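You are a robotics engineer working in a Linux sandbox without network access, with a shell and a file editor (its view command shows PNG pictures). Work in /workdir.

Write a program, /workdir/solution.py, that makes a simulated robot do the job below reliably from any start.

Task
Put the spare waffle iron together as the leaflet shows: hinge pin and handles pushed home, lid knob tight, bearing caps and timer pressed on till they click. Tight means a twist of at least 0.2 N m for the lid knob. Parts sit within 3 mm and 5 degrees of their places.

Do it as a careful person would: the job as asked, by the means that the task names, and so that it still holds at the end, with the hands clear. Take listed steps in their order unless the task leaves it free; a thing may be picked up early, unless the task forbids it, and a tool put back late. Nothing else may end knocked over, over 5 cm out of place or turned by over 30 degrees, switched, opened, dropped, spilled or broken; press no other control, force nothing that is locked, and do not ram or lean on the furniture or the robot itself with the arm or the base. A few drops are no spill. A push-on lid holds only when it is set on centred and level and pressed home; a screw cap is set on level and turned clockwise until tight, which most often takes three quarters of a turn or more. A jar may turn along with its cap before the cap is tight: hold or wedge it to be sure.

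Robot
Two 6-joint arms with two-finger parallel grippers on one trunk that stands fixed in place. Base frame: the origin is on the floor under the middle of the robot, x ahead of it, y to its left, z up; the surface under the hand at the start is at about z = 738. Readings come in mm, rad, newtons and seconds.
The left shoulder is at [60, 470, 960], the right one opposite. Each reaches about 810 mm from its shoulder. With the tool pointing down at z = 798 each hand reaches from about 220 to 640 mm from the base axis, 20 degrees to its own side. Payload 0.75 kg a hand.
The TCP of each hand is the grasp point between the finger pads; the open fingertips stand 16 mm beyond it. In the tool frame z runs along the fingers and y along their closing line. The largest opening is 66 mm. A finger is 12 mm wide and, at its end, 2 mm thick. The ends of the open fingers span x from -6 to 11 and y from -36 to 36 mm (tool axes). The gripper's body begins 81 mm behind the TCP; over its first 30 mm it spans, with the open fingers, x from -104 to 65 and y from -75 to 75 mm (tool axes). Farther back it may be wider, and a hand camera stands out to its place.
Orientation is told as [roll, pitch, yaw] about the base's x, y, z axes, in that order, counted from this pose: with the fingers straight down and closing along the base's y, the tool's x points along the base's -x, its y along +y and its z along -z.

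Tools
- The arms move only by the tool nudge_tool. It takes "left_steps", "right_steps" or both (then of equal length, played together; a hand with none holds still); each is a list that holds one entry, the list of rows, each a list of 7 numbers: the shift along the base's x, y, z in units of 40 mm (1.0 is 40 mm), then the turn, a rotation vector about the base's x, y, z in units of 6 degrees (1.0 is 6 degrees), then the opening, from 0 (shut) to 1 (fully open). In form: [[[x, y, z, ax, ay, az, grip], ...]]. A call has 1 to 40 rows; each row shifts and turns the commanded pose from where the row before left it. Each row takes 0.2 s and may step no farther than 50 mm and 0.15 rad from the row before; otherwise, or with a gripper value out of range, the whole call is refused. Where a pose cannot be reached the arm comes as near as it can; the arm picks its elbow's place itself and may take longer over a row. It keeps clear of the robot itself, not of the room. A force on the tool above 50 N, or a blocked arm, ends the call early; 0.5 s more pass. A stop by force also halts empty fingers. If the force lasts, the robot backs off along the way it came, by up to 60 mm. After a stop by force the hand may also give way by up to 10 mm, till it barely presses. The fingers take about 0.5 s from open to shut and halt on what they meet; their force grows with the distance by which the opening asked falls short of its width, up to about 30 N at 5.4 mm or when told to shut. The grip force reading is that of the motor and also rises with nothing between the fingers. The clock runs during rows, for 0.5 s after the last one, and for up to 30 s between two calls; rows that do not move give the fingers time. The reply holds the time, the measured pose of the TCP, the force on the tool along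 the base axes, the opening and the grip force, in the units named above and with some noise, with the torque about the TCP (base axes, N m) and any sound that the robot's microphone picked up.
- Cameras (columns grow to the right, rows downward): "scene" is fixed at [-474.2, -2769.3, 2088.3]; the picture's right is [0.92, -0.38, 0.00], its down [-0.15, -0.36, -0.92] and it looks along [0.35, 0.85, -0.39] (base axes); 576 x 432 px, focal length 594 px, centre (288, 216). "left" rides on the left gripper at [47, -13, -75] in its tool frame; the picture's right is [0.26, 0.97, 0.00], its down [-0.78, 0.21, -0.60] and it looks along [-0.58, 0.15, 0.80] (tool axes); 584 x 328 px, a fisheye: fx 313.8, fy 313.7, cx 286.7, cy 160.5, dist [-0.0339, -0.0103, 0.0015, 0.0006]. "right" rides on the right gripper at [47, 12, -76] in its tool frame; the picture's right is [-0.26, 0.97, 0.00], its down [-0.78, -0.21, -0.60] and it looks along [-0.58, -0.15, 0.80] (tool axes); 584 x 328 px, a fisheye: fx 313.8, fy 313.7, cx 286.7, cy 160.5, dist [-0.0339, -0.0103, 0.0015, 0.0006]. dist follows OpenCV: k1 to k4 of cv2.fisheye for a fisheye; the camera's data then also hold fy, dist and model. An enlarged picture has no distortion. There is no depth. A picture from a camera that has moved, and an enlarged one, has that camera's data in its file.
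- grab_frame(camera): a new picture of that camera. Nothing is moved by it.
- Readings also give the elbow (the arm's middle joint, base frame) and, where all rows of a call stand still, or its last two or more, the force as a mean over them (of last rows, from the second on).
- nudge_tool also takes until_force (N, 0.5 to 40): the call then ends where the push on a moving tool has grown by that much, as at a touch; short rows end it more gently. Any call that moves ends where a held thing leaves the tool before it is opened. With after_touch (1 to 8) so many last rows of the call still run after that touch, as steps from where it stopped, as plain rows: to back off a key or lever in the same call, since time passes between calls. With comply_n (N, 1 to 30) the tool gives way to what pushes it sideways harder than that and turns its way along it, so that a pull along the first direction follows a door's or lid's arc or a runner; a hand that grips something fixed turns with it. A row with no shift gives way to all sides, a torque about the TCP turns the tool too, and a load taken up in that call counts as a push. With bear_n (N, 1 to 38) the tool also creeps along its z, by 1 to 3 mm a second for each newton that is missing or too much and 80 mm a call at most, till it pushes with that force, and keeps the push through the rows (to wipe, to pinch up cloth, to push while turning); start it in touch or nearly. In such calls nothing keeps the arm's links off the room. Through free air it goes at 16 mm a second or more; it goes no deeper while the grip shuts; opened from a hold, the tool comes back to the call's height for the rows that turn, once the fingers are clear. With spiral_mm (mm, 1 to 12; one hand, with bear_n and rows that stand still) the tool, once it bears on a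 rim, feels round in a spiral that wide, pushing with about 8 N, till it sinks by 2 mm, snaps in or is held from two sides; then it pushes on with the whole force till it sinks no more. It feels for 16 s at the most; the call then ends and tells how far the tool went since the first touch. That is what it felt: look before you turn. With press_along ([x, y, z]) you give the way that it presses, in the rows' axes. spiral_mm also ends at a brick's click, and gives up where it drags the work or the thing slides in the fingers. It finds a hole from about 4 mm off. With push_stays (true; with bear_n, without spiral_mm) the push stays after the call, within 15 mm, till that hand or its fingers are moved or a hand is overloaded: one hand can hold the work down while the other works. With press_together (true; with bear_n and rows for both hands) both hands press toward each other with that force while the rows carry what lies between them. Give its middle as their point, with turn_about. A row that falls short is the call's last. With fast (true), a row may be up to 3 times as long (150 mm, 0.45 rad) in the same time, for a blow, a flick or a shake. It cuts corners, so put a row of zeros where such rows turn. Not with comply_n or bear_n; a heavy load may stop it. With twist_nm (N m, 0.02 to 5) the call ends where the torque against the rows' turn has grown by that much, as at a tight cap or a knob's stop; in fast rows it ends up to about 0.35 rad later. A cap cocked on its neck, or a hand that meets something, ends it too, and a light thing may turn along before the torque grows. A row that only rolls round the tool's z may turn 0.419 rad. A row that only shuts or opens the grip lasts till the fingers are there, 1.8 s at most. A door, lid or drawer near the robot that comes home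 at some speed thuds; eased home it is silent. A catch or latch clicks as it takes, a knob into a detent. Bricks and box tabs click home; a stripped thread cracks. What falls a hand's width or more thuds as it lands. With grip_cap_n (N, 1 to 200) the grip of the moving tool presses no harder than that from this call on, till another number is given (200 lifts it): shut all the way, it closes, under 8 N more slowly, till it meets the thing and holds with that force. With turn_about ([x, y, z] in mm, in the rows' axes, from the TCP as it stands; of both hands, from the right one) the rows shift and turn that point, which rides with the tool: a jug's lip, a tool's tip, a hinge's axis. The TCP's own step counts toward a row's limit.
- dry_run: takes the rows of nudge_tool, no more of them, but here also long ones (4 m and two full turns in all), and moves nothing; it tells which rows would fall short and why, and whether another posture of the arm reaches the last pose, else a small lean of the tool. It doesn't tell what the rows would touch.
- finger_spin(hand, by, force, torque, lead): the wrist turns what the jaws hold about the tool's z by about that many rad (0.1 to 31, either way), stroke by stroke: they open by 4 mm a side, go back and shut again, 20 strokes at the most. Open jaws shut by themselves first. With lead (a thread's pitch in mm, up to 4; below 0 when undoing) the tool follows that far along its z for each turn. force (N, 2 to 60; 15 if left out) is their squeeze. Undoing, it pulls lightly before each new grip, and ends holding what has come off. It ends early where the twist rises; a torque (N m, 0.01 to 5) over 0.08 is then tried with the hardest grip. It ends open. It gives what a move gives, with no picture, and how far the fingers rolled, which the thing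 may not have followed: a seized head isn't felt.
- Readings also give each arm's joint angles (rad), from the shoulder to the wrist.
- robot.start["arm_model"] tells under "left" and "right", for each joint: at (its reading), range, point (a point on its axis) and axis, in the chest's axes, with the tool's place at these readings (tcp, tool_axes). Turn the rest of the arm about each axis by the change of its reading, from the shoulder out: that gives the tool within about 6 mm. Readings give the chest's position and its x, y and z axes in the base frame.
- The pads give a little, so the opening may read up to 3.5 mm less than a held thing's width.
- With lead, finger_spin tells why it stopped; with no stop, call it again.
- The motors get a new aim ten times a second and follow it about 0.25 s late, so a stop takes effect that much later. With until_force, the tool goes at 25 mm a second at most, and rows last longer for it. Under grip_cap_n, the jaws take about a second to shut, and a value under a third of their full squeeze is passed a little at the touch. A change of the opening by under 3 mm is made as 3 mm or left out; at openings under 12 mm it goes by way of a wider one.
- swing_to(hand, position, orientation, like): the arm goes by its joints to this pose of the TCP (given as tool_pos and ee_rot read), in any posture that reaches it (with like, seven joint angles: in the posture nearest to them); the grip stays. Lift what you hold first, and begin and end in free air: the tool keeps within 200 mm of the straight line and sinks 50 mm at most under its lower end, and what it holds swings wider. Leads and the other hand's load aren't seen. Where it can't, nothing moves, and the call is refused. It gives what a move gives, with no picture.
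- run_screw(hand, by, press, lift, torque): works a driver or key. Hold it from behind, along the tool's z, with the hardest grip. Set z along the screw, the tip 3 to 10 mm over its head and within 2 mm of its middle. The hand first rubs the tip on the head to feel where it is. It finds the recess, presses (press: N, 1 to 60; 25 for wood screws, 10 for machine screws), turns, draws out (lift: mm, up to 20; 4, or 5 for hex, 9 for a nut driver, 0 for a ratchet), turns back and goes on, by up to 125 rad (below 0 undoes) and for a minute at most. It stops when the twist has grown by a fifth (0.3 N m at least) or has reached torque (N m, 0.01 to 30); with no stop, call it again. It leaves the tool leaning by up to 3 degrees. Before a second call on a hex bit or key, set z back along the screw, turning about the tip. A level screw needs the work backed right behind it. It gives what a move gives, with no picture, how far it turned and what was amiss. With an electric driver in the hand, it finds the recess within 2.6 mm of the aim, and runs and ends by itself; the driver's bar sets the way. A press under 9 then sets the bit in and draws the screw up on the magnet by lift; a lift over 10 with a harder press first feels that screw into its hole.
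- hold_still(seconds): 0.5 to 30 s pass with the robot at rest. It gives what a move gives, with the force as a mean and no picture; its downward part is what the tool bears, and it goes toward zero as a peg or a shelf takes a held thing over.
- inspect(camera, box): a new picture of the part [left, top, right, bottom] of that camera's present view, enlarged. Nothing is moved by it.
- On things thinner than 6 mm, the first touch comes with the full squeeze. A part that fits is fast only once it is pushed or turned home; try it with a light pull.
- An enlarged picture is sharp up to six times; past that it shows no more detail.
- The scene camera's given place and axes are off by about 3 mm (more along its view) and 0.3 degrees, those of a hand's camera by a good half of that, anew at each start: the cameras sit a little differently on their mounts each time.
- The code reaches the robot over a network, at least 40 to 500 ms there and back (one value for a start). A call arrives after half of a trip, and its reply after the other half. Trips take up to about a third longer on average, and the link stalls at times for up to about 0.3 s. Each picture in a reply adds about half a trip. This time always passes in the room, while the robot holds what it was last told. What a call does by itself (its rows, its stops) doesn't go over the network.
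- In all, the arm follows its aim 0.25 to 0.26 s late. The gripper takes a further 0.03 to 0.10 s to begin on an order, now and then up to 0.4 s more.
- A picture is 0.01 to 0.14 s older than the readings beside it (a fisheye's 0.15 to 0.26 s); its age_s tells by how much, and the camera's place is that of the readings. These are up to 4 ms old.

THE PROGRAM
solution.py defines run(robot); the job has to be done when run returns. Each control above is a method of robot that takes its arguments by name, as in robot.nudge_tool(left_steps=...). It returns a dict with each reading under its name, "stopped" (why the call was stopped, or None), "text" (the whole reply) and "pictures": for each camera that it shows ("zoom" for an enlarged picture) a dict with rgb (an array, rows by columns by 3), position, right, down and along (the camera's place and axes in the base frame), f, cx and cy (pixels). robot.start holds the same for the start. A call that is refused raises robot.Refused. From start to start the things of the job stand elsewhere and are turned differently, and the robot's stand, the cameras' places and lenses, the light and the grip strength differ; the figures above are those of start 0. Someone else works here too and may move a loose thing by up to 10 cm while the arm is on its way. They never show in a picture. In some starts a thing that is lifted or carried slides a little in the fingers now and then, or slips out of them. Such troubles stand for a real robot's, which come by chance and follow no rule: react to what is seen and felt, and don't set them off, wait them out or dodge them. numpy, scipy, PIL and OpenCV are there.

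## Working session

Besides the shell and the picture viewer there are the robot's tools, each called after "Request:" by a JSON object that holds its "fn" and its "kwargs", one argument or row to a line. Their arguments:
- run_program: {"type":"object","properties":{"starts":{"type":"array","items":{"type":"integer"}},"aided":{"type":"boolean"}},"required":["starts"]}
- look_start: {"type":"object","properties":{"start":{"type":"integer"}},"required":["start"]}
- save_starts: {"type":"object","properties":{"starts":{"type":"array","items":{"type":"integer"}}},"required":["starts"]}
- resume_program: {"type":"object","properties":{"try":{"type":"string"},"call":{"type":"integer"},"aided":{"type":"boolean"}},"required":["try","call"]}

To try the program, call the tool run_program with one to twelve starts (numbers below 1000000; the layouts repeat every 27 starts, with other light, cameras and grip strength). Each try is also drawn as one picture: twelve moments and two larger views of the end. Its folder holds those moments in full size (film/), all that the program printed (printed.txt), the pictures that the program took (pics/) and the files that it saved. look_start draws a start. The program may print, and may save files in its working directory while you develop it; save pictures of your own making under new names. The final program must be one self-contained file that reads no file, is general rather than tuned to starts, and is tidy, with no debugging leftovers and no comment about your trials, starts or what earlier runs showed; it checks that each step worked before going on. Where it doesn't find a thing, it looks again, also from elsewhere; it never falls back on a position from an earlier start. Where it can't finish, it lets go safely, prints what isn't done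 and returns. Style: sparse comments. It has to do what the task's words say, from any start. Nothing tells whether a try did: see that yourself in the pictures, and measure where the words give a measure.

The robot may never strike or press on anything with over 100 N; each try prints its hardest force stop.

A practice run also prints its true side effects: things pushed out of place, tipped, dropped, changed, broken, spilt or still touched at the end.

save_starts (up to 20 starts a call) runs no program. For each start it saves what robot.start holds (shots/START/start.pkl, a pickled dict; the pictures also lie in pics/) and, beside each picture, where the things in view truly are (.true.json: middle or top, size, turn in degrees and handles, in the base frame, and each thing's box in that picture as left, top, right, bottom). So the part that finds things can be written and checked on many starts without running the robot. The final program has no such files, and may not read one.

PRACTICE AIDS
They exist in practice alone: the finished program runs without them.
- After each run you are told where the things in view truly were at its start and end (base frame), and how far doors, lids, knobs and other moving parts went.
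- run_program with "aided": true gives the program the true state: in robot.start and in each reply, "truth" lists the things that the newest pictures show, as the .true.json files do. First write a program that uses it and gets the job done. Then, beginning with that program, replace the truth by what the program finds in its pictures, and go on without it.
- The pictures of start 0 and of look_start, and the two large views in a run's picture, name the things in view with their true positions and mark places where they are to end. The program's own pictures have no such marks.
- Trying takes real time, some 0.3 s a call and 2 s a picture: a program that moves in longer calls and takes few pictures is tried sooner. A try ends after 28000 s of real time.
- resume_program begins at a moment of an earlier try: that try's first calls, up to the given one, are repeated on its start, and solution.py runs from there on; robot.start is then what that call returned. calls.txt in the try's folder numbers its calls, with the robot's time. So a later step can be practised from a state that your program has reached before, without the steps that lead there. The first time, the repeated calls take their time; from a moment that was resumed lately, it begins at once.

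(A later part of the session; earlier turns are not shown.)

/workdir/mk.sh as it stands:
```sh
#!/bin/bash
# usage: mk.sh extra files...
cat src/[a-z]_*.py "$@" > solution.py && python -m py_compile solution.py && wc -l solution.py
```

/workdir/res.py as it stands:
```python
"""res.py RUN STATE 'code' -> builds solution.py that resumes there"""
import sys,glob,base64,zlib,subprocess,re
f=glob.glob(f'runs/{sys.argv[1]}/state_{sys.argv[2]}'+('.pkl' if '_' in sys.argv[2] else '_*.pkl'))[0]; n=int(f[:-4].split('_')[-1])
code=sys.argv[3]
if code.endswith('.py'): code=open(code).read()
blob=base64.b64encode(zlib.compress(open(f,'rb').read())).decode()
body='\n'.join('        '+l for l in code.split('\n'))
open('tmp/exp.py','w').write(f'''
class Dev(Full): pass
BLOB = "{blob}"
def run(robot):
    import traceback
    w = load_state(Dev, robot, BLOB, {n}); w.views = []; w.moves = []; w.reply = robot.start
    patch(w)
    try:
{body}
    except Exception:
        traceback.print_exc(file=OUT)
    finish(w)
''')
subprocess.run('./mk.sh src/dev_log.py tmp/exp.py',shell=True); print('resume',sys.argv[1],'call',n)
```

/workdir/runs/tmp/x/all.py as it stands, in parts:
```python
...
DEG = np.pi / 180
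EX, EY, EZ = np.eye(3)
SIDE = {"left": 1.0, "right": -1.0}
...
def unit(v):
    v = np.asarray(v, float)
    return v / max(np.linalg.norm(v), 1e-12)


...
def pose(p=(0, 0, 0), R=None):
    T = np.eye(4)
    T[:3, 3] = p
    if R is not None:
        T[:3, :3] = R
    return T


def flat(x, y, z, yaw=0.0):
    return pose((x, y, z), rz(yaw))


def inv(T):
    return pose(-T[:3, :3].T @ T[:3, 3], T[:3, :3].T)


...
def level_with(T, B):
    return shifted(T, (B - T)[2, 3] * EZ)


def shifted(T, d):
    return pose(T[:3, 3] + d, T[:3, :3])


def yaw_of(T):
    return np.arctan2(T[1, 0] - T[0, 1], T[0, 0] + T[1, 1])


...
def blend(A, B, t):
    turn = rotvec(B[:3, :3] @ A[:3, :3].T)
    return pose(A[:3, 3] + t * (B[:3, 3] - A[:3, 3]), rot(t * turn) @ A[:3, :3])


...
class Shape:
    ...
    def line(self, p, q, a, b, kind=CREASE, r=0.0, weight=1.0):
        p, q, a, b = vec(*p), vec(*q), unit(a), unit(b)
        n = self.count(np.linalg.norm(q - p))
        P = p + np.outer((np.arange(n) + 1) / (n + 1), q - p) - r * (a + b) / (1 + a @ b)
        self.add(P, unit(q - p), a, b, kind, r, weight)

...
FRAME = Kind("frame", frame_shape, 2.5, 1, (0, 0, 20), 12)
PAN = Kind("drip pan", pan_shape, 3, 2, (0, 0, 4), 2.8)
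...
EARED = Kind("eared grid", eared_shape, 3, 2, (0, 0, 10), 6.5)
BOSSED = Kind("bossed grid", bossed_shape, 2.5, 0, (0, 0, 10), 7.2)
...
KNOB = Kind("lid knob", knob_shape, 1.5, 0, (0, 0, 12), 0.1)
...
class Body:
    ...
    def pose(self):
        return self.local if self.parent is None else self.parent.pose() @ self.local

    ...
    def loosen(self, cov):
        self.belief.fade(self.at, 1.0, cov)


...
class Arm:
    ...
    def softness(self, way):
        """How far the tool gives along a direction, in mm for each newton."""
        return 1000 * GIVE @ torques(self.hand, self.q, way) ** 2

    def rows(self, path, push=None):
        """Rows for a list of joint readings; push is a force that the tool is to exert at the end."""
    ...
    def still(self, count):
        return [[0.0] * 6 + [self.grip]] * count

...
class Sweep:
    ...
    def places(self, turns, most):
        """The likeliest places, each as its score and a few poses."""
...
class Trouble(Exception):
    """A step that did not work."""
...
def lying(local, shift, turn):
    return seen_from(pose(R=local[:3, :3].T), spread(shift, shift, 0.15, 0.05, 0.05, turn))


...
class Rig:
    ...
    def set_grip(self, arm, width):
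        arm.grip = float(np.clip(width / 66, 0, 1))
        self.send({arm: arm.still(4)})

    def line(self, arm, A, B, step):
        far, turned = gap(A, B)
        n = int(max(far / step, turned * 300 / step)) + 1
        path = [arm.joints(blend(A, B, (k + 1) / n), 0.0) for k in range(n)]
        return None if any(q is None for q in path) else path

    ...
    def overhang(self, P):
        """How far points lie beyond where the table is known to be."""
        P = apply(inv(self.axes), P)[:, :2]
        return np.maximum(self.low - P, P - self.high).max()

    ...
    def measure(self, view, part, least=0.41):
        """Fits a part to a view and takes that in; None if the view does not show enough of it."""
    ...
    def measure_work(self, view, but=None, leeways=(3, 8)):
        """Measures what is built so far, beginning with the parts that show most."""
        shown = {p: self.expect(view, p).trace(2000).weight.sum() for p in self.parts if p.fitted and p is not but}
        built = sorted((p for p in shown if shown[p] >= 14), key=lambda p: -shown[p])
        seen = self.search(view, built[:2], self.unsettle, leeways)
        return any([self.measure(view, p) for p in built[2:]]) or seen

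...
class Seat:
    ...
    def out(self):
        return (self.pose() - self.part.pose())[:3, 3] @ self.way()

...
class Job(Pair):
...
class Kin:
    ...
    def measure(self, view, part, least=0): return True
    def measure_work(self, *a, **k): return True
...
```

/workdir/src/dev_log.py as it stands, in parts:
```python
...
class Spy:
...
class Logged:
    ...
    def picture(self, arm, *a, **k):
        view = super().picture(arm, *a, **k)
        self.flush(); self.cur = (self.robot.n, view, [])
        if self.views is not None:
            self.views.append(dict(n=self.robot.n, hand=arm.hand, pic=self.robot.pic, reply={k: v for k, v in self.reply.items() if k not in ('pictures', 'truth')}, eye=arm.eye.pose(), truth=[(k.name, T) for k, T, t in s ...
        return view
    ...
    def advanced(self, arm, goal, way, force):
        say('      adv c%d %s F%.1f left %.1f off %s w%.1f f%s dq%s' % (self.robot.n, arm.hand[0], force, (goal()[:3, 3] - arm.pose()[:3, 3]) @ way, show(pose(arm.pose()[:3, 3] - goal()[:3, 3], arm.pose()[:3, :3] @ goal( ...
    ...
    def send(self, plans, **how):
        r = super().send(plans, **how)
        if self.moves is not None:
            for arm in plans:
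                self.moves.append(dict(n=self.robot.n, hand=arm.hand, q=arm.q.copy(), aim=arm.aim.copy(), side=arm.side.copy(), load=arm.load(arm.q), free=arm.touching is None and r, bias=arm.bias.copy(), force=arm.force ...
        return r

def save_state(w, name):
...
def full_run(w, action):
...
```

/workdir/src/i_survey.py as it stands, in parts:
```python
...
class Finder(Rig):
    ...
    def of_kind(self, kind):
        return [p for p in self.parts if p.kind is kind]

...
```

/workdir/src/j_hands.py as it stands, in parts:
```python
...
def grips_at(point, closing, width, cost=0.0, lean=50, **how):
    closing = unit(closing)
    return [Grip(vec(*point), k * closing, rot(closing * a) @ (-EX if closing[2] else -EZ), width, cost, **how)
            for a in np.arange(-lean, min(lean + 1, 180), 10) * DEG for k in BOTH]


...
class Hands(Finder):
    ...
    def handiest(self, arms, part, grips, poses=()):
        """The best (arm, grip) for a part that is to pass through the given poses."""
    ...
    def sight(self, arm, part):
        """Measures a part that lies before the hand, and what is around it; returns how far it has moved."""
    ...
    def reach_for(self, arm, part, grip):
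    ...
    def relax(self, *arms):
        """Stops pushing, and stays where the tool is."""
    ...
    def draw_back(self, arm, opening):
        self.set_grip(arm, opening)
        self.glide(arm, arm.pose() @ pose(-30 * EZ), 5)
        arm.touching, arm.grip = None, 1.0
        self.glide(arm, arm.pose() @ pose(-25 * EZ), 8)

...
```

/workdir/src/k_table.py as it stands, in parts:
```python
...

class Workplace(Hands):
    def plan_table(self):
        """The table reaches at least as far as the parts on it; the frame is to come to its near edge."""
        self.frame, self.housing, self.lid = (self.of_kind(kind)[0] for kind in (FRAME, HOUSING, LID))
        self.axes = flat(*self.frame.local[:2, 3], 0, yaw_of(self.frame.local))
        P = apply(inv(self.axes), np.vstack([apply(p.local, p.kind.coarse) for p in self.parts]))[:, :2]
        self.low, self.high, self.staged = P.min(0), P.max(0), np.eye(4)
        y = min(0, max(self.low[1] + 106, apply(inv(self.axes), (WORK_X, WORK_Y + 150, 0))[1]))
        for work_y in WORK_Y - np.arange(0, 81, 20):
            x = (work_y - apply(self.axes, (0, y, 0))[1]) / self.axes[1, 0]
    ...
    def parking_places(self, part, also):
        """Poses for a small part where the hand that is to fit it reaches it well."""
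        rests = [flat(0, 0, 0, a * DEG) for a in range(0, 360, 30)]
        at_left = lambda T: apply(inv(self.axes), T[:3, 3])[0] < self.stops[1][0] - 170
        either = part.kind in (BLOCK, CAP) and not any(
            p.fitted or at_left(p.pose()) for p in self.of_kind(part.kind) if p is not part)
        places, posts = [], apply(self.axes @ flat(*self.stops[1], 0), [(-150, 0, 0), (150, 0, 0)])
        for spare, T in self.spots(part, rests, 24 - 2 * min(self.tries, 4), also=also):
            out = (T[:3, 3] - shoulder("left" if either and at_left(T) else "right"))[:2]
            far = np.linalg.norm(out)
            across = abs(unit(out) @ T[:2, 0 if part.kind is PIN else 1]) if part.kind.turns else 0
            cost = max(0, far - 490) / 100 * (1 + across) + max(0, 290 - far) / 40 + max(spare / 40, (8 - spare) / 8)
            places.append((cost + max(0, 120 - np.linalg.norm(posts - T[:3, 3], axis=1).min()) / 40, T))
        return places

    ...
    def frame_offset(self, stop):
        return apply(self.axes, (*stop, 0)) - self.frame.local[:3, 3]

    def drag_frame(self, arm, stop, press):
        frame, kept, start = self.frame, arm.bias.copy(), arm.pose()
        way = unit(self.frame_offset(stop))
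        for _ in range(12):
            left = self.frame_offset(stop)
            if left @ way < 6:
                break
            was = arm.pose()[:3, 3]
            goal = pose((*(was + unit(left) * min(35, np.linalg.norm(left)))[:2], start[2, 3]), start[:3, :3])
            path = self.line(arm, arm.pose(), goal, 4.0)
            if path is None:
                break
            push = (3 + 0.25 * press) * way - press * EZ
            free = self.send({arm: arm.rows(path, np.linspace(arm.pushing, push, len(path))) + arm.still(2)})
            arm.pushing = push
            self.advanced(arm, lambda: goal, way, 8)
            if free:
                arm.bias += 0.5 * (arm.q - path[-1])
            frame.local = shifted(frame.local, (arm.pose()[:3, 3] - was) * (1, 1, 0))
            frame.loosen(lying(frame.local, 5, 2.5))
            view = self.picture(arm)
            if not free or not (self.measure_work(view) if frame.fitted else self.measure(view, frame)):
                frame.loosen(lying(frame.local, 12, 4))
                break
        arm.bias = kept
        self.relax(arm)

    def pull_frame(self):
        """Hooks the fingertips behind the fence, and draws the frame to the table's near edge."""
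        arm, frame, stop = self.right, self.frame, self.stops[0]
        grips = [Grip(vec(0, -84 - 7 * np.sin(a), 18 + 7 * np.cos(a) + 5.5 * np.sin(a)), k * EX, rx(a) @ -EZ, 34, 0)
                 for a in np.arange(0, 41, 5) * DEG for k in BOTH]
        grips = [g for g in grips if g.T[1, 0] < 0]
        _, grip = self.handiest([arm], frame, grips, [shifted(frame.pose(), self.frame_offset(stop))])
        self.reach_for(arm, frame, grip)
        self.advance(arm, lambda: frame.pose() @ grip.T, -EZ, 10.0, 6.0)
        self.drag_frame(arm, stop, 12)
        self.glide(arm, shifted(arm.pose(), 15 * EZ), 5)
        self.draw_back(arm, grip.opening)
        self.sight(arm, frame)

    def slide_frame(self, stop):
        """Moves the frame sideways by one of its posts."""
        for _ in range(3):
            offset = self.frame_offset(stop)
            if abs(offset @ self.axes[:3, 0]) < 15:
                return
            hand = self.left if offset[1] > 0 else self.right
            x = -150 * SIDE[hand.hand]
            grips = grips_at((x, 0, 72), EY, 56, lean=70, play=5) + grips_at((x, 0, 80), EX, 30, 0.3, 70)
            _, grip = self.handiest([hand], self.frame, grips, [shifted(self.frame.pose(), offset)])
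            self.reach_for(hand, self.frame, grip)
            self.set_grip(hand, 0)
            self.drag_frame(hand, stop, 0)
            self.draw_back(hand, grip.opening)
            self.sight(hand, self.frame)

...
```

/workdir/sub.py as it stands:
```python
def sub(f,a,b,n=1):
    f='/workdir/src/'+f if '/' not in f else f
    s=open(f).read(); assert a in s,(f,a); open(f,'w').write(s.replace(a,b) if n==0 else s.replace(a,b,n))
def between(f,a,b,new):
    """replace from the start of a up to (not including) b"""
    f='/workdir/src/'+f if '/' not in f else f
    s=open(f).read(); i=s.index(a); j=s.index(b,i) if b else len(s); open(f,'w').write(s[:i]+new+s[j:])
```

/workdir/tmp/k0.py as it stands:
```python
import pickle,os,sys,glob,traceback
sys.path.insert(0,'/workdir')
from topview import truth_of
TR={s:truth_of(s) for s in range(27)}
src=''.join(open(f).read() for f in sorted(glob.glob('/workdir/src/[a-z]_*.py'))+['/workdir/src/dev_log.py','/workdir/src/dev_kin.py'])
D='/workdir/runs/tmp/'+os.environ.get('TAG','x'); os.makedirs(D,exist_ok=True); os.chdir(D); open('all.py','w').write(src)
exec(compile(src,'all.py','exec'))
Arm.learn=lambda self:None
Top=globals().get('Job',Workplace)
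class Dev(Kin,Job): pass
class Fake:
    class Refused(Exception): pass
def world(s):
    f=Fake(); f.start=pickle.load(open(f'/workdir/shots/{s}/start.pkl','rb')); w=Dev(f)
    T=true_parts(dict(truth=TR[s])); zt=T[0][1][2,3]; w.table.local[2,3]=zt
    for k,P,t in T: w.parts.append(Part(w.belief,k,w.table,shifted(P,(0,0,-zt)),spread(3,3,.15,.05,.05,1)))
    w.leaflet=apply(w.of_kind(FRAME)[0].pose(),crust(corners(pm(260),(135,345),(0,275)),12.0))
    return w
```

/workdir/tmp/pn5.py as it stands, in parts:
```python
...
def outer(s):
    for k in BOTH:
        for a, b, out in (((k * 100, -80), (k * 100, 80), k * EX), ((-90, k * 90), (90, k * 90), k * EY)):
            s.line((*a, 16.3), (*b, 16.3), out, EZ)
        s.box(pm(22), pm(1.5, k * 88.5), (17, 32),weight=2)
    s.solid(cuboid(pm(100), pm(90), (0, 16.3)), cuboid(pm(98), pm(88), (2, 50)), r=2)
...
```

```bash
cd /workdir && cat > tmp/p.py <<'E'
from sub import *
between('k_table.py','    def drag_frame(self, arm, stop, press):','    def pull_frame(self):','''    def drag_frame(self, arm, stop, press):
        """The pull grows till the frame follows; a long stride against a frame that sticks would pull askew."""
        frame, start, way = self.frame, arm.pose(), unit(self.frame_offset(stop))
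        pull, stride = 4 + 0.5 * press, 8.0
        for _ in range(30):
            left, was = self.frame_offset(stop), arm.pose()[:3, 3]
            step = unit(left) * min(stride, np.linalg.norm(left))
            goal = level_with(pose(was + step, start[:3, :3]), start)
            path = self.line(arm, arm.pose(), goal, 4.0)
            if left @ way < 6 or path is None or pull > 36:
                break
            push = pull * way - press * EZ
            free = self.send({arm: arm.rows(path, np.linspace(arm.pushing, push, len(path) + 1)[1:]) + arm.still(2)})
            arm.pushing, moved = push, (arm.pose()[:3, 3] - was) * (1, 1, 0)
            self.advanced(arm, lambda: goal, way, pull)
            if moved @ way < 0.4 * step @ way:
                pull, stride = pull + 3, 8.0
            else:
                pull += np.clip(0.6 * (step - moved) @ way / arm.softness(way), -3, 3)
                stride = min(2 * stride, 32)
            frame.local = shifted(frame.local, moved)
            frame.loosen(lying(frame.local, 5, 2.5))
            if not free or not self.measure(self.picture(arm), frame):
                frame.loosen(lying(frame.local, 12, 4))
                break
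        self.relax(arm)

''')
sub('k_table.py','''            places.append((cost + max(0, 120 - np.linalg.norm(posts - T[:3, 3], axis=1).min()) / 40, T))
''','''            cost += max(0, 120 - np.linalg.norm(posts - T[:3, 3], axis=1).min()) / 40
            places.append((cost + max(0, 90 + self.overhang(T[None, :3, 3])) / 80, T))
''')
E
PYTHONPATH=. python tmp/p.py; grep -n "def level_with" -A3 src/*.py; grep -n "def save_state\|def full_run\|def finish\|def patch\|def attempt\|saved" -A3 src/dev_log.py | cut -c1-200 | head -50
```

```text
src/a_core.py:78:def level_with(T, B):
src/a_core.py-79-    return shifted(T, (B - T)[2, 3] * EZ)
src/a_core.py-80-
src/a_core.py-81-
83:def save_state(w, name):
84-    robot, w.robot, cur, w.cur, views, w.views = w.robot, None, getattr(w, 'cur', None), None, w.views, None
85-    kinds = {id(k): n for n, k in globals().items() if isinstance(k, Kind)}; shapes = {id(k.shape): n for n, k in globals().items() if isinstance(k, Kind)}
86-    class P(pickle.Pickler):
--
92:    say('## saved', name, robot.n)
93-    w.robot, w.cur, w.views = robot, cur, views
94-def load_state(cls, robot, blob, n):
95-    import io, base64, zlib
--
113:def finish(w):
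114-    w.flush(); pickle.dump(w.moves, open('moves.pkl', 'wb'))
115-    if w.views is not None: pickle.dump(w.views, open('views.pkl', 'wb'))
116-def _report(self, seat):
--
138:    def attempt(self, action, most):
139-        say('#### attempt done=%d' % self.done, (ORDER + (FRAME,))[self.done].name if self.frame.fitted else 'table', 'c%d t%.0f cpu%.0f' % (self.robot.n, self.reply['time'], time.process_time()))
140-        save_state(self, 's%d' % self.done if self.frame.fitted else 'table')
141-        return super().attempt(action, most)
--
154:def full_run(w, action):
155-    import traceback
156-    try:
157-        action(); say('FINISHED')
--
172:def patch(w):
173-    for k, v in dict(clicks=0, pops=0, lost=[], turn=0, level=0, leads=[], handled=[]).items(): w.__dict__.setdefault(k, v)
174-    for p in w.parts:
175-        for k, v in dict(trust=3, sense=1, rested=p.local).items(): p.__dict__.setdefault(k, v)
```

```bash
cd /workdir && cat > exp15.py <<'E'

class Short(Full):
    def bring_frame(self):
        self.__class__ = Full; save_state(self, 'drag'); self.__class__ = Short
        super().bring_frame()
    def assemble(self, steps):
        raise Trouble('enough')
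    def attempt(self, action, most):
        return Job.attempt(self, action, 3)
def run(robot):
    w = Short(Spy(robot)); w.moves = []
    full_run(w, w.work)
E
sed -n '83,112p;154,171p' src/dev_log.py | cut -c1-180; ./mk.sh src/dev_log.py exp15.py
```

```text
def save_state(w, name):
    robot, w.robot, cur, w.cur, views, w.views = w.robot, None, getattr(w, 'cur', None), None, w.views, None
    kinds = {id(k): n for n, k in globals().items() if isinstance(k, Kind)}; shapes = {id(k.shape): n for n, k in globals().items() if isinstance(k, Kind)}
    class P(pickle.Pickler):
        def persistent_id(self, o):
            if id(o) in kinds: return ('k', kinds[id(o)])
            if id(o) in shapes: return ('s', shapes[id(o)])
            if isinstance(o, type) and globals().get(o.__name__) is o: return ('c', o.__name__)
    with open('state_%s_%d.pkl' % (name, robot.n), 'wb') as f: P(f).dump({k: v for k, v in w.__dict__.items() if k not in ('moves', 'reply')})
    say('## saved', name, robot.n)
    w.robot, w.cur, w.views = robot, cur, views
def load_state(cls, robot, blob, n):
    import io, base64, zlib
    class U(pickle.Unpickler):
        def persistent_load(self, p):
            return globals()[p[1]].shape if p[0] == 's' else globals()[p[1]]
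    w = cls.__new__(cls); w.__dict__.update(U(io.BytesIO(zlib.decompress(base64.b64decode(blob)))).load()); w.robot = Spy(robot); w.robot.n = n
    return w
def truth_init(w):
    zt = w.robot.truth[0][1][2, 3]
    for k, T, t in w.robot.truth:
        w.parts.append(Part(w.belief, k, w.table, shifted(T, (0, 0, -zt)), spread(3, 3, 0.15, 0.05, 0.05, 1)))
    w.leaflet = apply(w.of_kind(FRAME)[0].pose(), crust(corners(pm(260), (135, 345), (0, 275)), 12.0))
    for arm in w.arms: w.rest(arm)
    for arm in w.arms: w.calibrate_mount(arm)
    for arm, spots in ((w.right, ((600, -170), (380, -150), (690, -640), (390, -560))), (w.left, ((600, -100), (380, -80), (400, 230), (680, 380)))):
        for spot in spots:
            w.go_to_any(arm, w.viewpoints(arm, vec(*spot, 740), 450, (70, 60, 50), (290, 150)))
            w.measure_all(w.picture(arm), within=620)
        w.rest(arm)
def full_run(w, action):
    import traceback
    try:
        action(); say('FINISHED')
    except Exception:
        traceback.print_exc(file=OUT); say('FAILED')
    try:
        w.stand_back(); judge(w)
    except Exception:
        traceback.print_exc(file=OUT)
    finish(w)
def run_steps(w, first, last):
    w.frame.fitted = True
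    if not hasattr(w, 'seats'): w.seats = [s for _, s in w.steps()]
    for k, (step, _) in enumerate(w.steps()):
        if first <= k <= last:
            say('#### step', k, step.__name__, 'c%d t%.0f cpu%.0f' % (w.robot.n, w.reply['time'], time.process_time()))
            w.do_step(step, w.seats[k]); save_state(w, 's%d' % (k + 1))
3913 solution.py
```

Request:
{"fn": "run_program", "kwargs": {
  "starts": [200,1006],
  "aided": true
}}

```text
start 200: the program ran to its end; ended at 988 s after 451 calls; force stops 0; side effects: none; picture: runs/071_start200/film.png
truly, at the start (base frame, mm): waffle iron frame middle [592.0, -108.0, 789.0], turned -97.0 degrees; drip pan middle [651.0, -575.0, 753.0], turned -82.0 degrees; bearing block middle [302.0, -20.0, 757.0], turned 62.0 degrees; bearing block middle [358.0, 30.0, 757.0], turned -86.0 degrees; iron housing middle [389.0, 272.0, 761.0], turned -95.0 degrees; eared waffle grid middle [658.0, 193.0, 749.0], turned -97.0 degrees; bossed waffle grid middle [679.0, 437.0, 766.0], turned 131.0 degrees; iron lid middle [333.0, -493.0, 760.0], turned -99.0 degrees; hinge pin middle [556.0, -382.0, 747.0], turned -90.0 degrees; iron handle middle [425.0, -146.0, 747.0], turned -123.0 degrees; iron handle middle [441.0, 6.0, 747.0], turned 128.0 degrees; bearing cap middle [352.0, -181.0, 755.0], turned -166.0 degrees; bearing cap middle [284.0, -104.0, 755.0], turned 87.0 degrees; lid knob middle [434.0, -250.0, 747.0], turned -80.0 degrees; clip-on timer middle [367.0, -246.0, 747.0], turned -11.0 degrees
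truly, at the end (base frame, mm): waffle iron frame middle [438.0, -141.0, 789.0], turned -131.0 degrees; drip pan middle [651.0, -575.0, 753.0], turned -82.0 degrees; bearing block middle [399.0, 160.0, 757.0], turned 52.0 degrees; bearing block middle [427.0, -649.0, 757.0], turned -127.0 degrees; iron housing middle [418.0, 267.0, 761.0], turned -136.0 degrees; eared waffle grid middle [658.0, 193.0, 749.0], turned -97.0 degrees; bossed waffle grid middle [679.0, 437.0, 766.0], turned 131.0 degrees; iron lid middle [330.0, -517.0, 760.0], turned -98.0 degrees; hinge pin middle [556.0, -382.0, 747.0], turned -90.0 degrees; iron handle middle [501.0, -437.0, 747.0], turned 173.0 degrees; iron handle middle [510.0, -346.0, 747.0], turned 4.0 degrees; bearing cap middle [442.0, -368.0, 755.0], turned -140.0 degrees; bearing cap middle [391.0, -594.0, 755.0], turned -67.0 degrees; lid knob middle [490.0, -535.0, 747.0], turned -128.0 degrees; clip-on timer middle [481.0, -605.0, 747.0], turned -37.0 degrees

start 1006: the program ran to its end; ended at 796 s after 398 calls; force stops 0; side effects: none; picture: runs/071_start1006/film.png
truly, at the start (base frame, mm): waffle iron frame middle [626.0, -63.0, 789.0], turned -88.0 degrees; drip pan middle [749.0, -523.0, 753.0], turned 115.0 degrees; bearing block middle [473.0, 48.0, 757.0], turned 44.0 degrees; bearing block middle [476.0, -40.0, 757.0], turned -113.0 degrees; iron housing middle [381.0, 319.0, 761.0], turned -92.0 degrees; eared waffle grid middle [633.0, 212.0, 749.0], turned -89.0 degrees; bossed waffle grid middle [725.0, 408.0, 766.0], turned 0.0 degrees; iron lid middle [420.0, -496.0, 760.0], turned -90.0 degrees; hinge pin middle [323.0, -167.0, 747.0], turned -9.0 degrees; iron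 handle middle [411.0, -219.0, 747.0], turned 132.0 degrees; iron handle middle [581.0, -342.0, 747.0], turned -41.0 degrees; bearing cap middle [345.0, 5.0, 755.0], turned -80.0 degrees; bearing cap middle [374.0, -58.0, 755.0], turned 144.0 degrees; lid knob middle [281.0, 52.0, 747.0], turned -7.0 degrees; clip-on timer middle [434.0, -140.0, 747.0], turned -72.0 degrees
truly, at the end (base frame, mm): waffle iron frame middle [615.0, -65.0, 789.0], turned -88.0 degrees; drip pan middle [749.0, -523.0, 753.0], turned 115.0 degrees; bearing block middle [446.0, 140.0, 749.0], turned -10.0 degrees; bearing block middle [536.0, -275.0, 757.0], turned 92.0 degrees; iron housing middle [396.0, 276.0, 761.0], turned -127.0 degrees; eared waffle grid middle [633.0, 212.0, 749.0], turned -89.0 degrees; bossed waffle grid middle [725.0, 408.0, 766.0], turned 0.0 degrees; iron lid middle [425.0, -521.0, 760.0], turned -90.0 degrees; hinge pin middle [526.0, -366.0, 747.0], turned 33.0 degrees; iron handle middle [509.0, -585.0, 747.0], turned 3.0 degrees; iron handle middle [581.0, -342.0, 747.0], turned -41.0 degrees; bearing cap middle [490.0, -646.0, 755.0], turned 92.0 degrees; bearing cap middle [385.0, 157.0, 755.0], turned 151.0 degrees; lid knob middle [596.0, -284.0, 747.0], turned -65.0 degrees; clip-on timer middle [359.0, -601.0, 747.0], turned -178.0 degrees
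Trying again: something is in the way of the bearing cap.
Trying again: the bearing block is not where it was.
```

```bash
cd /workdir; for s in 200 1006; do echo $s; awk '/saved drag/{f=1} f' runs/071_start$s/out.txt | grep "adv\|saved\|!!" | cut -c7-150 | head -26; done; grep -B12 "TROUBLE.*in the way" runs/071_start1006/out.txt | cut -c1-150
```

```text
200
ed drag 330
adv c338 r F0.0 left 0.9 off (-1.2 0.1 0.7 | -0.2 0.2 0.2) w49.8 f[-9. -9.  4.] dq[-0.4  1.5 -0.9  0.1  0.1 -0.5]
adv c339 r F0.0 left 0.8 off (-0.3 0.5 0.8 | -0.1 -0.1 -0.3) w49.8 f[3. 1. 3.] dq[-0.4  1.6 -0.4  0.2  0.4 -0.8]
adv c340 r F1.4 left 0.7 off (-0.3 0.6 0.7 | -0.1 -0.1 -0.1) w50.0 f[-7. -6.  7.] dq[-0.4  1.8 -0.2  0.3  0.4 -0.8]
adv c341 r F3.4 left 0.7 off (-0.3 0.6 0.7 | -0.1 -0.1 -0.1) w50.0 f[1. 1. 8.] dq[-0.5  2.  -0.   0.3  0.5 -0.8]
adv c342 r F6.0 left 0.7 off (-0.3 0.6 0.7 | -0.1 -0.1 -0.1) w50.0 f[-8. -6. 12.] dq[-0.5  2.4  0.2  0.4  0.5 -0.9]
adv c343 r F9.5 left 0.6 off (-0.2 0.6 0.6 | -0.1 -0.1 -0.1) w50.0 f[ 2.  1. 17.] dq[-0.5  2.8  0.5  0.4  0.6 -0.9]
adv c344 r F10.0 left 0.6 off (-0.3 0.5 0.6 | 0.1 -0.1 0.2) w49.8 f[ 8.  8. 16.] dq[-0.4  3.   0.2  0.3  0.8 -0.6]
adv c345 r F10.0 left 6.1 off (5.7 -3.1 0.9 | 0.2 -0.5 -0.8) w50.0 f[33. 17.  0.] dq[ 4.1  1.6  1.2  1.6  2.1 -0.8]
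adv c347 r F13.0 left 6.2 off (6.0 -1.8 1.3 | 0.2 -0.4 -0.4) w49.8 f[36. 17. -1.] dq[ 5.2  1.5  1.9  2.   2.  -0.6]
adv c349 r F16.0 left 3.9 off (3.4 -3.7 1.3 | -0.1 -0.1 -0.5) w49.6 f[38. 15. -0.] dq[ 6.2  1.9  1.3  2.4  2.2 -0.4]
call 351 nudge_tool {'stopped': 'stopped in row 7 (right hand): the arm was blocked (hand on something outside); the commanded pose is now the m
adv c351 r F16.7 left 14.1 off (12.5 -14.0 2.1 | -1.1 -0.6 -0.6) w49.8 f[36.  7.  4.] dq[-0.2  0.7 -0.7 -0.   0.7 -0.5]
adv c365 r F0.0 left 3.0 off (-0.6 0.3 2.9 | 0.1 0.1 0.0) w49.8 f[-1. -0.  3.] dq[-0.3  1.   0.3  0.  -0.2 -0. ]
adv c366 r F0.0 left 1.1 off (-0.2 -0.3 1.1 | 0.1 0.0 -0.0) w49.8 f[0. 0. 5.] dq[-0.2  1.2 -0.1 -0.2 -0.   0.1]
adv c367 r F0.0 left 0.8 off (0.4 -0.2 0.8 | 0.1 -0.3 -0.4) w49.8 f[-2. -2.  3.] dq[-0.2  1.3 -0.8  0.   0.4 -0.3]
adv c368 r F0.0 left 0.8 off (0.4 -0.2 0.8 | 0.1 -0.3 -0.4) w49.8 f[-9. -8.  4.] dq[-0.2  1.3 -0.8  0.3  0.6 -0.6]
adv c369 r F1.5 left 0.7 off (0.5 -0.1 0.7 | 0.2 -0.0 -0.4) w50.0 f[-11.  -9.   6.] dq[-0.1  1.3 -0.3  0.1  0.2 -0.4]
adv c370 r F3.5 left 0.6 off (0.5 -0.1 0.6 | 0.2 -0.0 -0.3) w50.0 f[-12.  -9.   8.] dq[ 0.   1.5  0.  -0.2  0.2 -0.3]
adv c371 r F6.2 left 0.5 off (0.5 -0.1 0.5 | -0.1 0.0 -0.1) w50.0 f[-11. -10.  13.] dq[-0.   1.7  0.8  0.  -0.2 -0.2]
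adv c372 r F9.8 left 0.6 off (0.3 -0.3 0.6 | 0.0 -0.2 0.0) w49.6 f[-2. -2. 10.] dq[-0.   1.6  0.8  0.3  0.2 -0.1]
adv c373 r F10.0 left 0.5 off (0.4 -0.1 0.5 | -0.1 -0.0 -0.0) w50.0 f[-10.  -8.  16.] dq[-0.   2.3  0.5  0.3  0.1 -0.1]
adv c374 r F10.0 left 6.4 off (6.2 -1.9 0.8 | 0.2 -0.3 -0.5) w49.8 f[24.  9.  3.] dq[4.2 0.6 2.7 1.3 0.9 0.2]
adv c376 r F13.0 left 7.0 off (6.8 -1.6 0.6 | 0.4 -0.7 -0.5) w49.4 f[36. 16. -0.] dq[5.3 0.9 2.4 1.9 1.9 0.1]
adv c378 r F16.0 left 6.6 off (6.4 -1.7 0.7 | 0.4 -0.5 -0.4) w49.6 f[34. 11. -1.] dq[6.4 1.  2.5 2.2 2.4 0.2]
adv c380 r F19.0 left 5.6 off (5.5 -1.2 0.6 | 0.3 -0.3 -0.2) w49.6 f[35.  9.  0.] dq[7.5 1.  2.9 2.5 2.2 0.5]
1006
ed drag 372
adv c379 r F0.0 left 0.5 off (0.5 0.9 0.7 | 0.3 -0.1 0.2) w49.6 f[-13. -14.   4.] dq[-0.1  0.9  0.6 -0.6 -1.   0.5]
adv c380 r F0.0 left 0.7 off (0.6 0.9 0.7 | 0.2 -0.1 0.1) w49.6 f[-7. -7.  4.] dq[-0.1  0.8  0.9 -0.5 -0.8  0.6]
adv c381 r F1.2 left 0.6 off (0.7 1.1 0.6 | 0.1 -0.4 0.2) w49.6 f[14. 14.  1.] dq[-0.2 -0.   1.6 -0.2 -0.8  0.5]
adv c382 r F2.8 left 0.7 off (-0.7 -0.2 0.7 | 0.2 -0.3 0.3) w49.6 f[14. 14. -3.] dq[-0.3 -0.1  0.7  0.1 -0.   0.5]
adv c383 r F4.9 left 0.5 off (-0.3 0.1 0.5 | -0.0 0.1 0.1) w49.6 f[-12. -13.   9.] dq[-0.3  1.4  1.4 -0.  -1.1  0.7]
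adv c384 r F7.8 left 0.5 off (-0.5 -0.0 0.5 | -0.0 -0.2 0.3) w49.6 f[10. 12. 10.] dq[-0.4  1.6  1.6  0.1 -0.7  0.5]
adv c385 r F10.0 left 2.4 off (2.5 -2.5 1.2 | 0.1 -0.1 -0.2) w49.6 f[27. 16.  5.] dq[3.7 1.3 2.6 1.1 0.3 0.6]
adv c387 r F10.5 left 7.7 off (8.0 -8.4 2.4 | -0.3 -0.3 -0.1) w49.6 f[28. 12.  5.] dq[4.5 1.3 2.8 1.4 0.1 1.3]
adv c389 r F12.1 left -35.3 off (-35.9 18.5 -17.6 | -0.9 2.6 1.9) w50.0 f[13. 14. -1.] dq[ 0.4  0.2  1.4  0.  -0.2 -0.5]
    v232 l bearing block BAD m0.09 n103 s 4.8 d(0.0 -0.0 0.2 | 0.0 -0.0 0.2) err [ 20.81 -85.97   0.18] -0.8
      adv c238 l F0.0 left 3.0 off (-0.3 -0.4 3.0 | 0.2 0.1 0.1) w62.9 f[-10.  20.   2.] dq[-0.1  0.4  0.8  0.2 -0.5  0.1]
      adv c239 l F0.0 left 0.1 off (0.5 0.2 0.2 | -0.0 0.0 0.1) w62.9 f[  7. -14.  -2.] dq[-0.   0.1  0.4  0.1 -0.1  0.1]
      wide v243 l bearing cap   near 0.82 n180 far 0.82 n180 gain 0.01 d(-0.0 -0.0 -0.0 | -0.1 0.0 0.1)
    v243 l bearing cap   ok  m0.82 n180 s 0.9 d(0.6 -0.1 -0.8 | -0.3 -1.4 0.1) err [ 3.38  5.97 -0.13] 0.2
   held w47.9 (0.4 -0.0 0.8 | -0.2 1.2 -0.0)
      wide v245 l bearing cap   near 0.82 n178 far 0.82 n178 gain 0.00 d(-0.0 -0.0 0.0 | -0.0 0.0 0.0)
    v245 l bearing cap   ok  m0.82 n178 s 0.2 d(-0.1 -0.1 0.3 | -0.4 0.3 -0.0) err [4.68 5.97 1.91] 0.8
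      adv c247 l F0.0 left 21.9 off (4.0 -3.0 21.9 | -0.5 -0.9 -0.1) w47.9 f[-6.  5. 20.] dq[ 0.1  2.4  0.9 -0.   0.1  0.4]
      adv c248 l F1.9 left 21.8 off (1.8 0.1 21.8 | -0.5 -0.6 0.2) w47.9 f[ 7. -5.  9.] dq[ 0.2  0.9  1.4 -0.   0.3  0.4]
      adv c249 l F4.5 left 21.7 off (1.1 0.8 21.7 | -0.2 -0.5 0.4) w47.9 f[ 5. -3. 11.] dq[0.2 1.3 1.6 0.  0.1 0. ]
      adv c250 l F6.0 left 21.6 off (0.8 1.8 21.6 | -0.3 -0.5 0.3) w47.9 f[-3.  4. 18.] dq[ 0.5  2.1  1.3 -0.   0.4  0.3]
TROUBLE c250 Trouble('something is in the way of the bearing cap') | prepare park shift_to set_down
```

```bash
cd /workdir && cat > tmp/c10.py <<'E'
exec(open('/workdir/tmp/k0.py').read())
for s in range(27):
    w=world(s); w.frame=f=w.of_kind(FRAME)[0]; w.parts=[p for p in w.parts if p.kind in (FRAME,EARED,BOSSED,PAN)]
    L=f.local.copy(); out=[]
    for arm,x in ((w.left,-150),(w.right,-150),(w.right,150)):
        grips = grips_at((x, 0, 72), EY, 56, lean=70, play=5) + grips_at((x, 0, 80), EX, 30, 0.3, 70)
        for d in range(0,260,10):
            f.local=L@pose((0,-d,0))
            try:
                _,g=w.handiest([arm],f,grips); out.append('%3d w%d l%2.0f'%(d,g.width,np.arccos(-g.T[2,2]*.99999)/DEG)); break
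            except Trouble: pass
    f.local=L
    print(s,f.pose()[:2,3].round(),'%.0f'%(yaw_of(L)/DEG),' | '.join(out))
E
python tmp/c10.py; for r in runs/068_start{1002,1006,1008,1029,1056,79} runs/071_start200; do grep "F8.0 left\|adv.*w5[4-7]\.\|adv.*w2[89]\.[0-9] f" $r/out.txt | grep -v "w49\|w50" | grep -v "F[0-3]\.\|F6.0\|F5.0" | head -3 | cut -c7-150; done
```

```text
0 [ 591. -113.] -84   0 w56 l50 |  20 w30 l60 |   0 w30 l10
1 [ 635. -116.] -85  20 w30 l60 |  60 w30 l60 |   0 w30 l20
2 [ 586. -157.] -91  10 w30 l60 |   0 w30 l60 |   0 w56 l 0
3 [ 618. -188.] -90  80 w56 l60 |   0 w30 l60 |   0 w56 l 0
4 [ 683. -225.] -90 170 w56 l60 |  20 w30 l60 |   0 w30 l20
5 [ 685. -141.] -92  80 w30 l60 | 130 w56 l60 |   0 w30 l30
6 [ 627. -140.] -92  20 w30 l60 |  70 w56 l60 |   0 w30 l10
7 [626. -63.] -88   0 w30 l50 | 130 w56 l60 |   0 w30 l20
8 [ 596. -124.] -95   0 w30 l60 |  50 w56 l60 |   0 w56 l 0
9 [596. -82.] -95   0 w30 l40 |  90 w56 l60 |   0 w56 l10
10 [ 622. -116.] -88   0 w30 l60 |  70 w30 l60 |   0 w30 l20
11 [ 592. -108.] -97   0 w30 l50 |  60 w56 l60 |   0 w56 l 0
12 [ 589. -144.] -88   0 w30 l60 |   0 w30 l60 |   0 w56 l 0
13 [ 633. -177.] -85  70 w56 l60 |   0 w30 l60 |   0 w30 l20
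14 [ 562. -203.] -97  40 w30 l60 |   0 w56 l50 |   0 w56 l 0
15 [ 599. -188.] -92  60 w30 l60 |   0 w30 l60 |   0 w56 l 0
16 [ 616. -162.] -94  40 w30 l60 |  50 w56 l60 |   0 w56 l 0
17 [ 630. -215.] -89 110 w56 l60 |   0 w30 l50 |   0 w30 l10
18 [ 599. -189.] -95  60 w30 l60 |   0 w30 l60 |   0 w56 l 0
19 [ 680. -195.] -86 130 w56 l60 |  20 w30 l60 |   0 w30 l30
20 [ 599. -130.] -99   0 w30 l60 |  50 w56 l60 |   0 w56 l 0
21 [ 607. -197.] -96  80 w30 l60 |  10 w30 l60 |   0 w56 l 0
22 [ 615. -151.] -91  30 w30 l60 |  30 w30 l60 |   0 w56 l10
23 [ 597. -172.] -89  50 w56 l50 |   0 w30 l60 |   0 w56 l 0
24 [ 633. -211.] -84  80 w56 l60 |   0 w30 l50 |   0 w30 l10
25 [ 619. -230.] -92 120 w56 l60 |   0 w30 l50 |   0 w56 l 0
26 [ 639. -233.] -90 140 w56 l60 |   0 w30 l50 |   0 w30 l10
adv c309 l F8.0 left 12.6 off (-10.6 -12.4 -0.5 | -0.9 0.4 0.5) w55.9 f[ 16. -28.  -8.] dq[-2.4 -1.2  1.5 -0.6  0.3 -1.8]
adv c311 l F8.0 left 10.6 off (-10.7 -10.4 -1.0 | -0.3 0.6 0.3) w55.9 f[ 13. -27.  -9.] dq[-3.1 -1.4  1.8 -0.6  0.  -2.6]
adv c313 l F8.0 left 8.8 off (-10.9 -8.6 0.2 | -0.2 0.5 -0.5) w55.9 f[ 11. -26.  -8.] dq[-3.7 -1.2  1.7 -0.8 -0.2 -2.5]
adv c445 r F8.0 left 1.5 off (-0.6 3.8 -0.0 | 0.7 -0.0 -4.0) w55.8 f[16. 13. -7.] dq[-0.3 -0.6  0.8 -0.6  0.8 -3.8]
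adv c447 r F8.0 left 0.6 off (1.3 -1.0 -0.2 | 0.1 0.0 -4.3) w56.4 f[15. 12. -7.] dq[ 0.2 -0.6  0.9 -0.6  0.6 -5.9]
adv c449 r F8.0 left 1.2 off (3.3 -2.9 -0.4 | 0.2 0.1 -3.5) w57.1 f[15. 10. -7.] dq[ 0.9 -0.7  1.1 -0.9  0.5 -6.5]
adv c266 r F4.7 left 2.0 off (1.6 -0.2 2.0 | -0.1 -0.9 -0.0) w28.7 f[12. -2.  8.] dq[ 0.2  1.3  1.2 -0.2 -0.3  0.2]
adv c346 r F8.0 left 7.2 off (6.2 -5.2 0.1 | -0.5 -0.1 -1.0) w48.8 f[  5. -16.  19.] dq[ 4.8  2.4  0.2  2.   0.3 -0.5]
adv c348 r F8.0 left 7.3 off (6.3 -5.2 -0.0 | -0.5 -0.0 -1.1) w48.2 f[11. -8. 21.] dq[ 5.2  2.4  0.2  2.1 -0.3 -0.7]
adv c239 r F4.7 left 1.9 off (0.1 -1.4 1.9 | -0.3 -0.3 0.0) w28.6 f[-2.  2. 12.] dq[ 0.2  1.4  1.6  0.1 -0.8  0.3]
adv c313 l F8.0 left 12.0 off (-10.1 -12.1 0.2 | -0.8 0.6 0.9) w56.0 f[ 15. -27.  -1.] dq[-2.2 -1.1  1.2 -0.6  0.6 -2.3]
adv c315 l F8.0 left 9.2 off (-10.1 -9.3 -0.3 | -0.8 0.7 0.2) w56.0 f[ 13. -26.  -1.] dq[-2.7 -0.9  0.8 -1.3  0.9 -2.1]
adv c318 l F8.0 left 10.8 off (-8.1 -11.1 0.5 | -0.8 0.2 0.2) w55.9 f[ 15. -25.  -7.] dq[-2.  -0.8  0.9 -0.6  0.6 -0.8]
adv c320 l F8.0 left 9.1 off (-8.3 -9.4 -0.3 | -0.4 0.1 -0.6) w55.9 f[ 13. -24.  -7.] dq[-2.6 -0.9  1.  -0.7  0.6 -0.8]
adv c322 l F8.0 left 6.0 off (-10.2 -6.3 -0.2 | -0.2 -0.0 -1.3) w55.9 f[ 12. -24.  -7.] dq[-3.1 -0.5  0.2 -0.8  0.9 -0.2]
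adv c197 r F4.7 left 1.4 off (1.2 -2.4 1.4 | -0.5 -0.5 0.0) w28.6 f[-1.  0. 13.] dq[ 0.2  1.4  1.2 -0.1  0.   0.5]
adv c310 l F8.0 left 13.2 off (-12.2 -12.5 -0.2 | -0.9 0.5 0.7) w55.9 f[ 14. -30.  -9.] dq[-2.6 -1.2  1.1 -0.5  0.9 -2. ]
adv c312 l F8.0 left 8.2 off (-10.5 -7.6 -0.8 | -0.4 0.8 0.5) w55.9 f[ 12. -28. -10.] dq[-3.  -1.1  0.8 -0.8  0.9 -2.4]
adv c427 r F4.0 left 3.2 off (3.3 -0.3 -0.0 | 0.5 -0.5 -0.7) w55.9 f[28. 10. -7.] dq[ 1.1 -0.7  1.2  0.3  0.7  0. ]
adv c429 r F5.3 left 3.3 off (3.4 -0.8 -0.1 | 0.6 -0.5 -2.9) w55.9 f[28. 10. -7.] dq[ 1.3 -0.6  1.1 -0.   1.1 -2.1]
adv c431 r F6.6 left 4.3 off (4.4 -1.9 -0.2 | 0.9 -0.2 -6.1) w56.3 f[29. 10. -8.] dq[ 1.9 -0.6  1.4 -0.4  1.2 -4.9]
```

```bash
cd /workdir && cat > tmp/p.py <<'E'
from sub import *
old=open('tmp/src_bak17/k_table.py').read()
old=old[old.index('    def drag_frame(self'):old.index('    def pull_frame(self')]
old=old.replace('''            view = self.picture(arm)
            if not free or not (self.measure_work(view) if frame.fitted else self.measure(view, frame)):
                frame.loosen(lying(frame.local, 12, 4))
                break
''','''            if not free or not self.measure(self.picture(arm), frame):
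                frame.loosen(lying(frame.local, 12, 4))
                break
            sticks = (left - self.frame_offset(stop)) @ way < 6
            if press and (sticks or self.frame_askew()) and self.plan_haul(stop):
                break
''')
between('k_table.py','    def drag_frame(self, arm, stop, press):','    def pull_frame(self):','''    def frame_askew(self):
        return abs(yaw_of(inv(self.axes) @ self.frame.local)) > 5 * DEG

'''+old)
sub('k_table.py','''            places.append((cost + max(0, 90 + self.overhang(T[None, :3, 3])) / 80, T))
''','''            may_roll_off = (part.kind is KNOB) * max(0, 110 + self.overhang(T[None, :3, 3]))
            places.append((cost + may_roll_off / 80, T))
''')
sub('k_table.py','''            x = -150 * SIDE[hand.hand]
            grips = grips_at((x, 0, 72), EY, 56, lean=70, play=5) + grips_at((x, 0, 80), EX, 30, 0.3, 70)
            _, grip = self.handiest([hand], self.frame, grips, [shifted(self.frame.pose(), offset)])
''','''            _, grip = self.handiest([hand], self.frame, post_grips(hand), [shifted(self.frame.pose(), offset)])
''')
sub('k_table.py','''class Workplace(Hands):
''','''def post_grips(arm):
    x = -150 * SIDE[arm.hand]
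    return grips_at((x, 0, 72), EY, 56, lean=70, play=5) + grips_at((x, 0, 80), EX, 30, 0.3, 70)


class Workplace(Hands):
    hooked = False

''')
between('k_table.py','    def bring_frame(self):',None,'''    def plan_haul(self, stop):
        """The farthest pose towards stop that both hands bring the frame to by its posts, with their grips."""
        for share in (1.0, 0.6, 0.3):
            goal = blend(self.frame.pose(), self.table.pose() @ self.axes @ flat(*stop, 0), share)
            try:
                return goal, [self.handiest([arm], self.frame, post_grips(arm), [goal]) for arm in self.arms]
            except Trouble:
                pass
        return None

    def haul_frame(self, goal, holds):
        frame = self.frame
        for arm, grip in holds:
            self.reach_for(arm, frame, grip)
        for arm in self.arms:
            self.set_grip(arm, 0)
        pull, was, plans = 6 * unit((goal - frame.pose())[:3, 3]) + 2 * EZ, frame.pose(), {}
        aims = {arm: goal @ inv(was) @ arm.pose() for arm in self.arms}
        for arm in self.arms:
            path = self.line(arm, arm.pose(), aims[arm], 4.0)
            if path is None:
                raise Trouble(f"the {arm.hand} hand does not reach")
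            plans[arm] = arm.rows(path, np.outer(np.minimum(np.arange(len(path)) / 4, 1), pull)) + arm.still(2)
        self.send(plans)
        short = np.mean([(arm.pose() - aims[arm])[:3, 3] for arm in self.arms], axis=0)
        frame.local = inv(self.table.pose()) @ level_with(shifted(goal, short), was)
        frame.loosen(lying(frame.local, 8, 3))
        self.relax(*self.arms)
        for arm, grip in holds:
            self.draw_back(arm, grip.opening)
        self.sight(self.right, frame)

    def bring_frame(self):
        """One hand draws the frame; if it sticks or turns, both take it by its posts as soon as they reach them."""
        stop = self.stops[0]
        for _ in range(5):
            far = self.frame_offset(stop) @ self.axes[:3, 1] < -15
            if self.hooked and (far or self.frame_askew()) and (plan := self.plan_haul(stop)):
                self.haul_frame(*plan)
            elif far:
                self.hooked = True
                self.pull_frame()
        self.slide_frame(self.stops[1])
        self.lanes = []
''')
E
PYTHONPATH=. python tmp/p.py; cat > tmp/r1.py <<'E'
Job.attempt(w, w.prepare, 3)
E
python res.py 071_start200 drag tmp/r1.py
```

```text
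3963 solution.py
resume 071_start200 call 330
```

Request:
{"fn": "resume_program", "kwargs": {
  "try": "071_start200",
  "call": 330,
  "aided": true
}}

```text
start 200: the program ran to its end; ended at 961 s after 87 calls; force stops 0; side effects: iron frame is still touched; picture: runs/072_start200/film.png
truly, at the start (base frame, mm): waffle iron frame middle [592.0, -108.0, 789.0], turned -97.0 degrees; drip pan middle [651.0, -575.0, 753.0], turned -82.0 degrees; bearing block middle [302.0, -20.0, 757.0], turned 62.0 degrees; bearing block middle [358.0, 30.0, 757.0], turned -86.0 degrees; iron housing middle [389.0, 272.0, 761.0], turned -95.0 degrees; eared waffle grid middle [658.0, 193.0, 749.0], turned -97.0 degrees; bossed waffle grid middle [679.0, 437.0, 766.0], turned 131.0 degrees; iron lid middle [333.0, -493.0, 760.0], turned -99.0 degrees; hinge pin middle [556.0, -382.0, 747.0], turned -90.0 degrees; iron handle middle [425.0, -146.0, 747.0], turned -123.0 degrees; iron handle middle [441.0, 6.0, 747.0], turned 128.0 degrees; bearing cap middle [352.0, -181.0, 755.0], turned -166.0 degrees; bearing cap middle [284.0, -104.0, 755.0], turned 87.0 degrees; lid knob middle [434.0, -250.0, 747.0], turned -80.0 degrees; clip-on timer middle [367.0, -246.0, 747.0], turned -11.0 degrees
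truly, at the end (base frame, mm): waffle iron frame middle [346.0, -126.0, 789.0], turned -101.0 degrees; drip pan middle [651.0, -575.0, 753.0], turned -82.0 degrees; bearing block middle [399.0, 160.0, 757.0], turned 52.0 degrees; bearing block middle [427.0, -649.0, 757.0], turned -127.0 degrees; iron housing middle [418.0, 267.0, 761.0], turned -136.0 degrees; eared waffle grid middle [658.0, 193.0, 749.0], turned -97.0 degrees; bossed waffle grid middle [679.0, 437.0, 766.0], turned 131.0 degrees; iron lid middle [330.0, -517.0, 760.0], turned -98.0 degrees; hinge pin middle [556.0, -382.0, 747.0], turned -90.0 degrees; iron handle middle [501.0, -437.0, 747.0], turned 173.0 degrees; iron handle middle [528.0, -320.0, 747.0], turned 21.0 degrees; bearing cap middle [450.0, -359.0, 755.0], turned -157.0 degrees; bearing cap middle [391.0, -594.0, 755.0], turned -67.0 degrees; lid knob middle [490.0, -535.0, 747.0], turned -128.0 degrees; clip-on timer middle [481.0, -605.0, 747.0], turned -37.0 degrees
```

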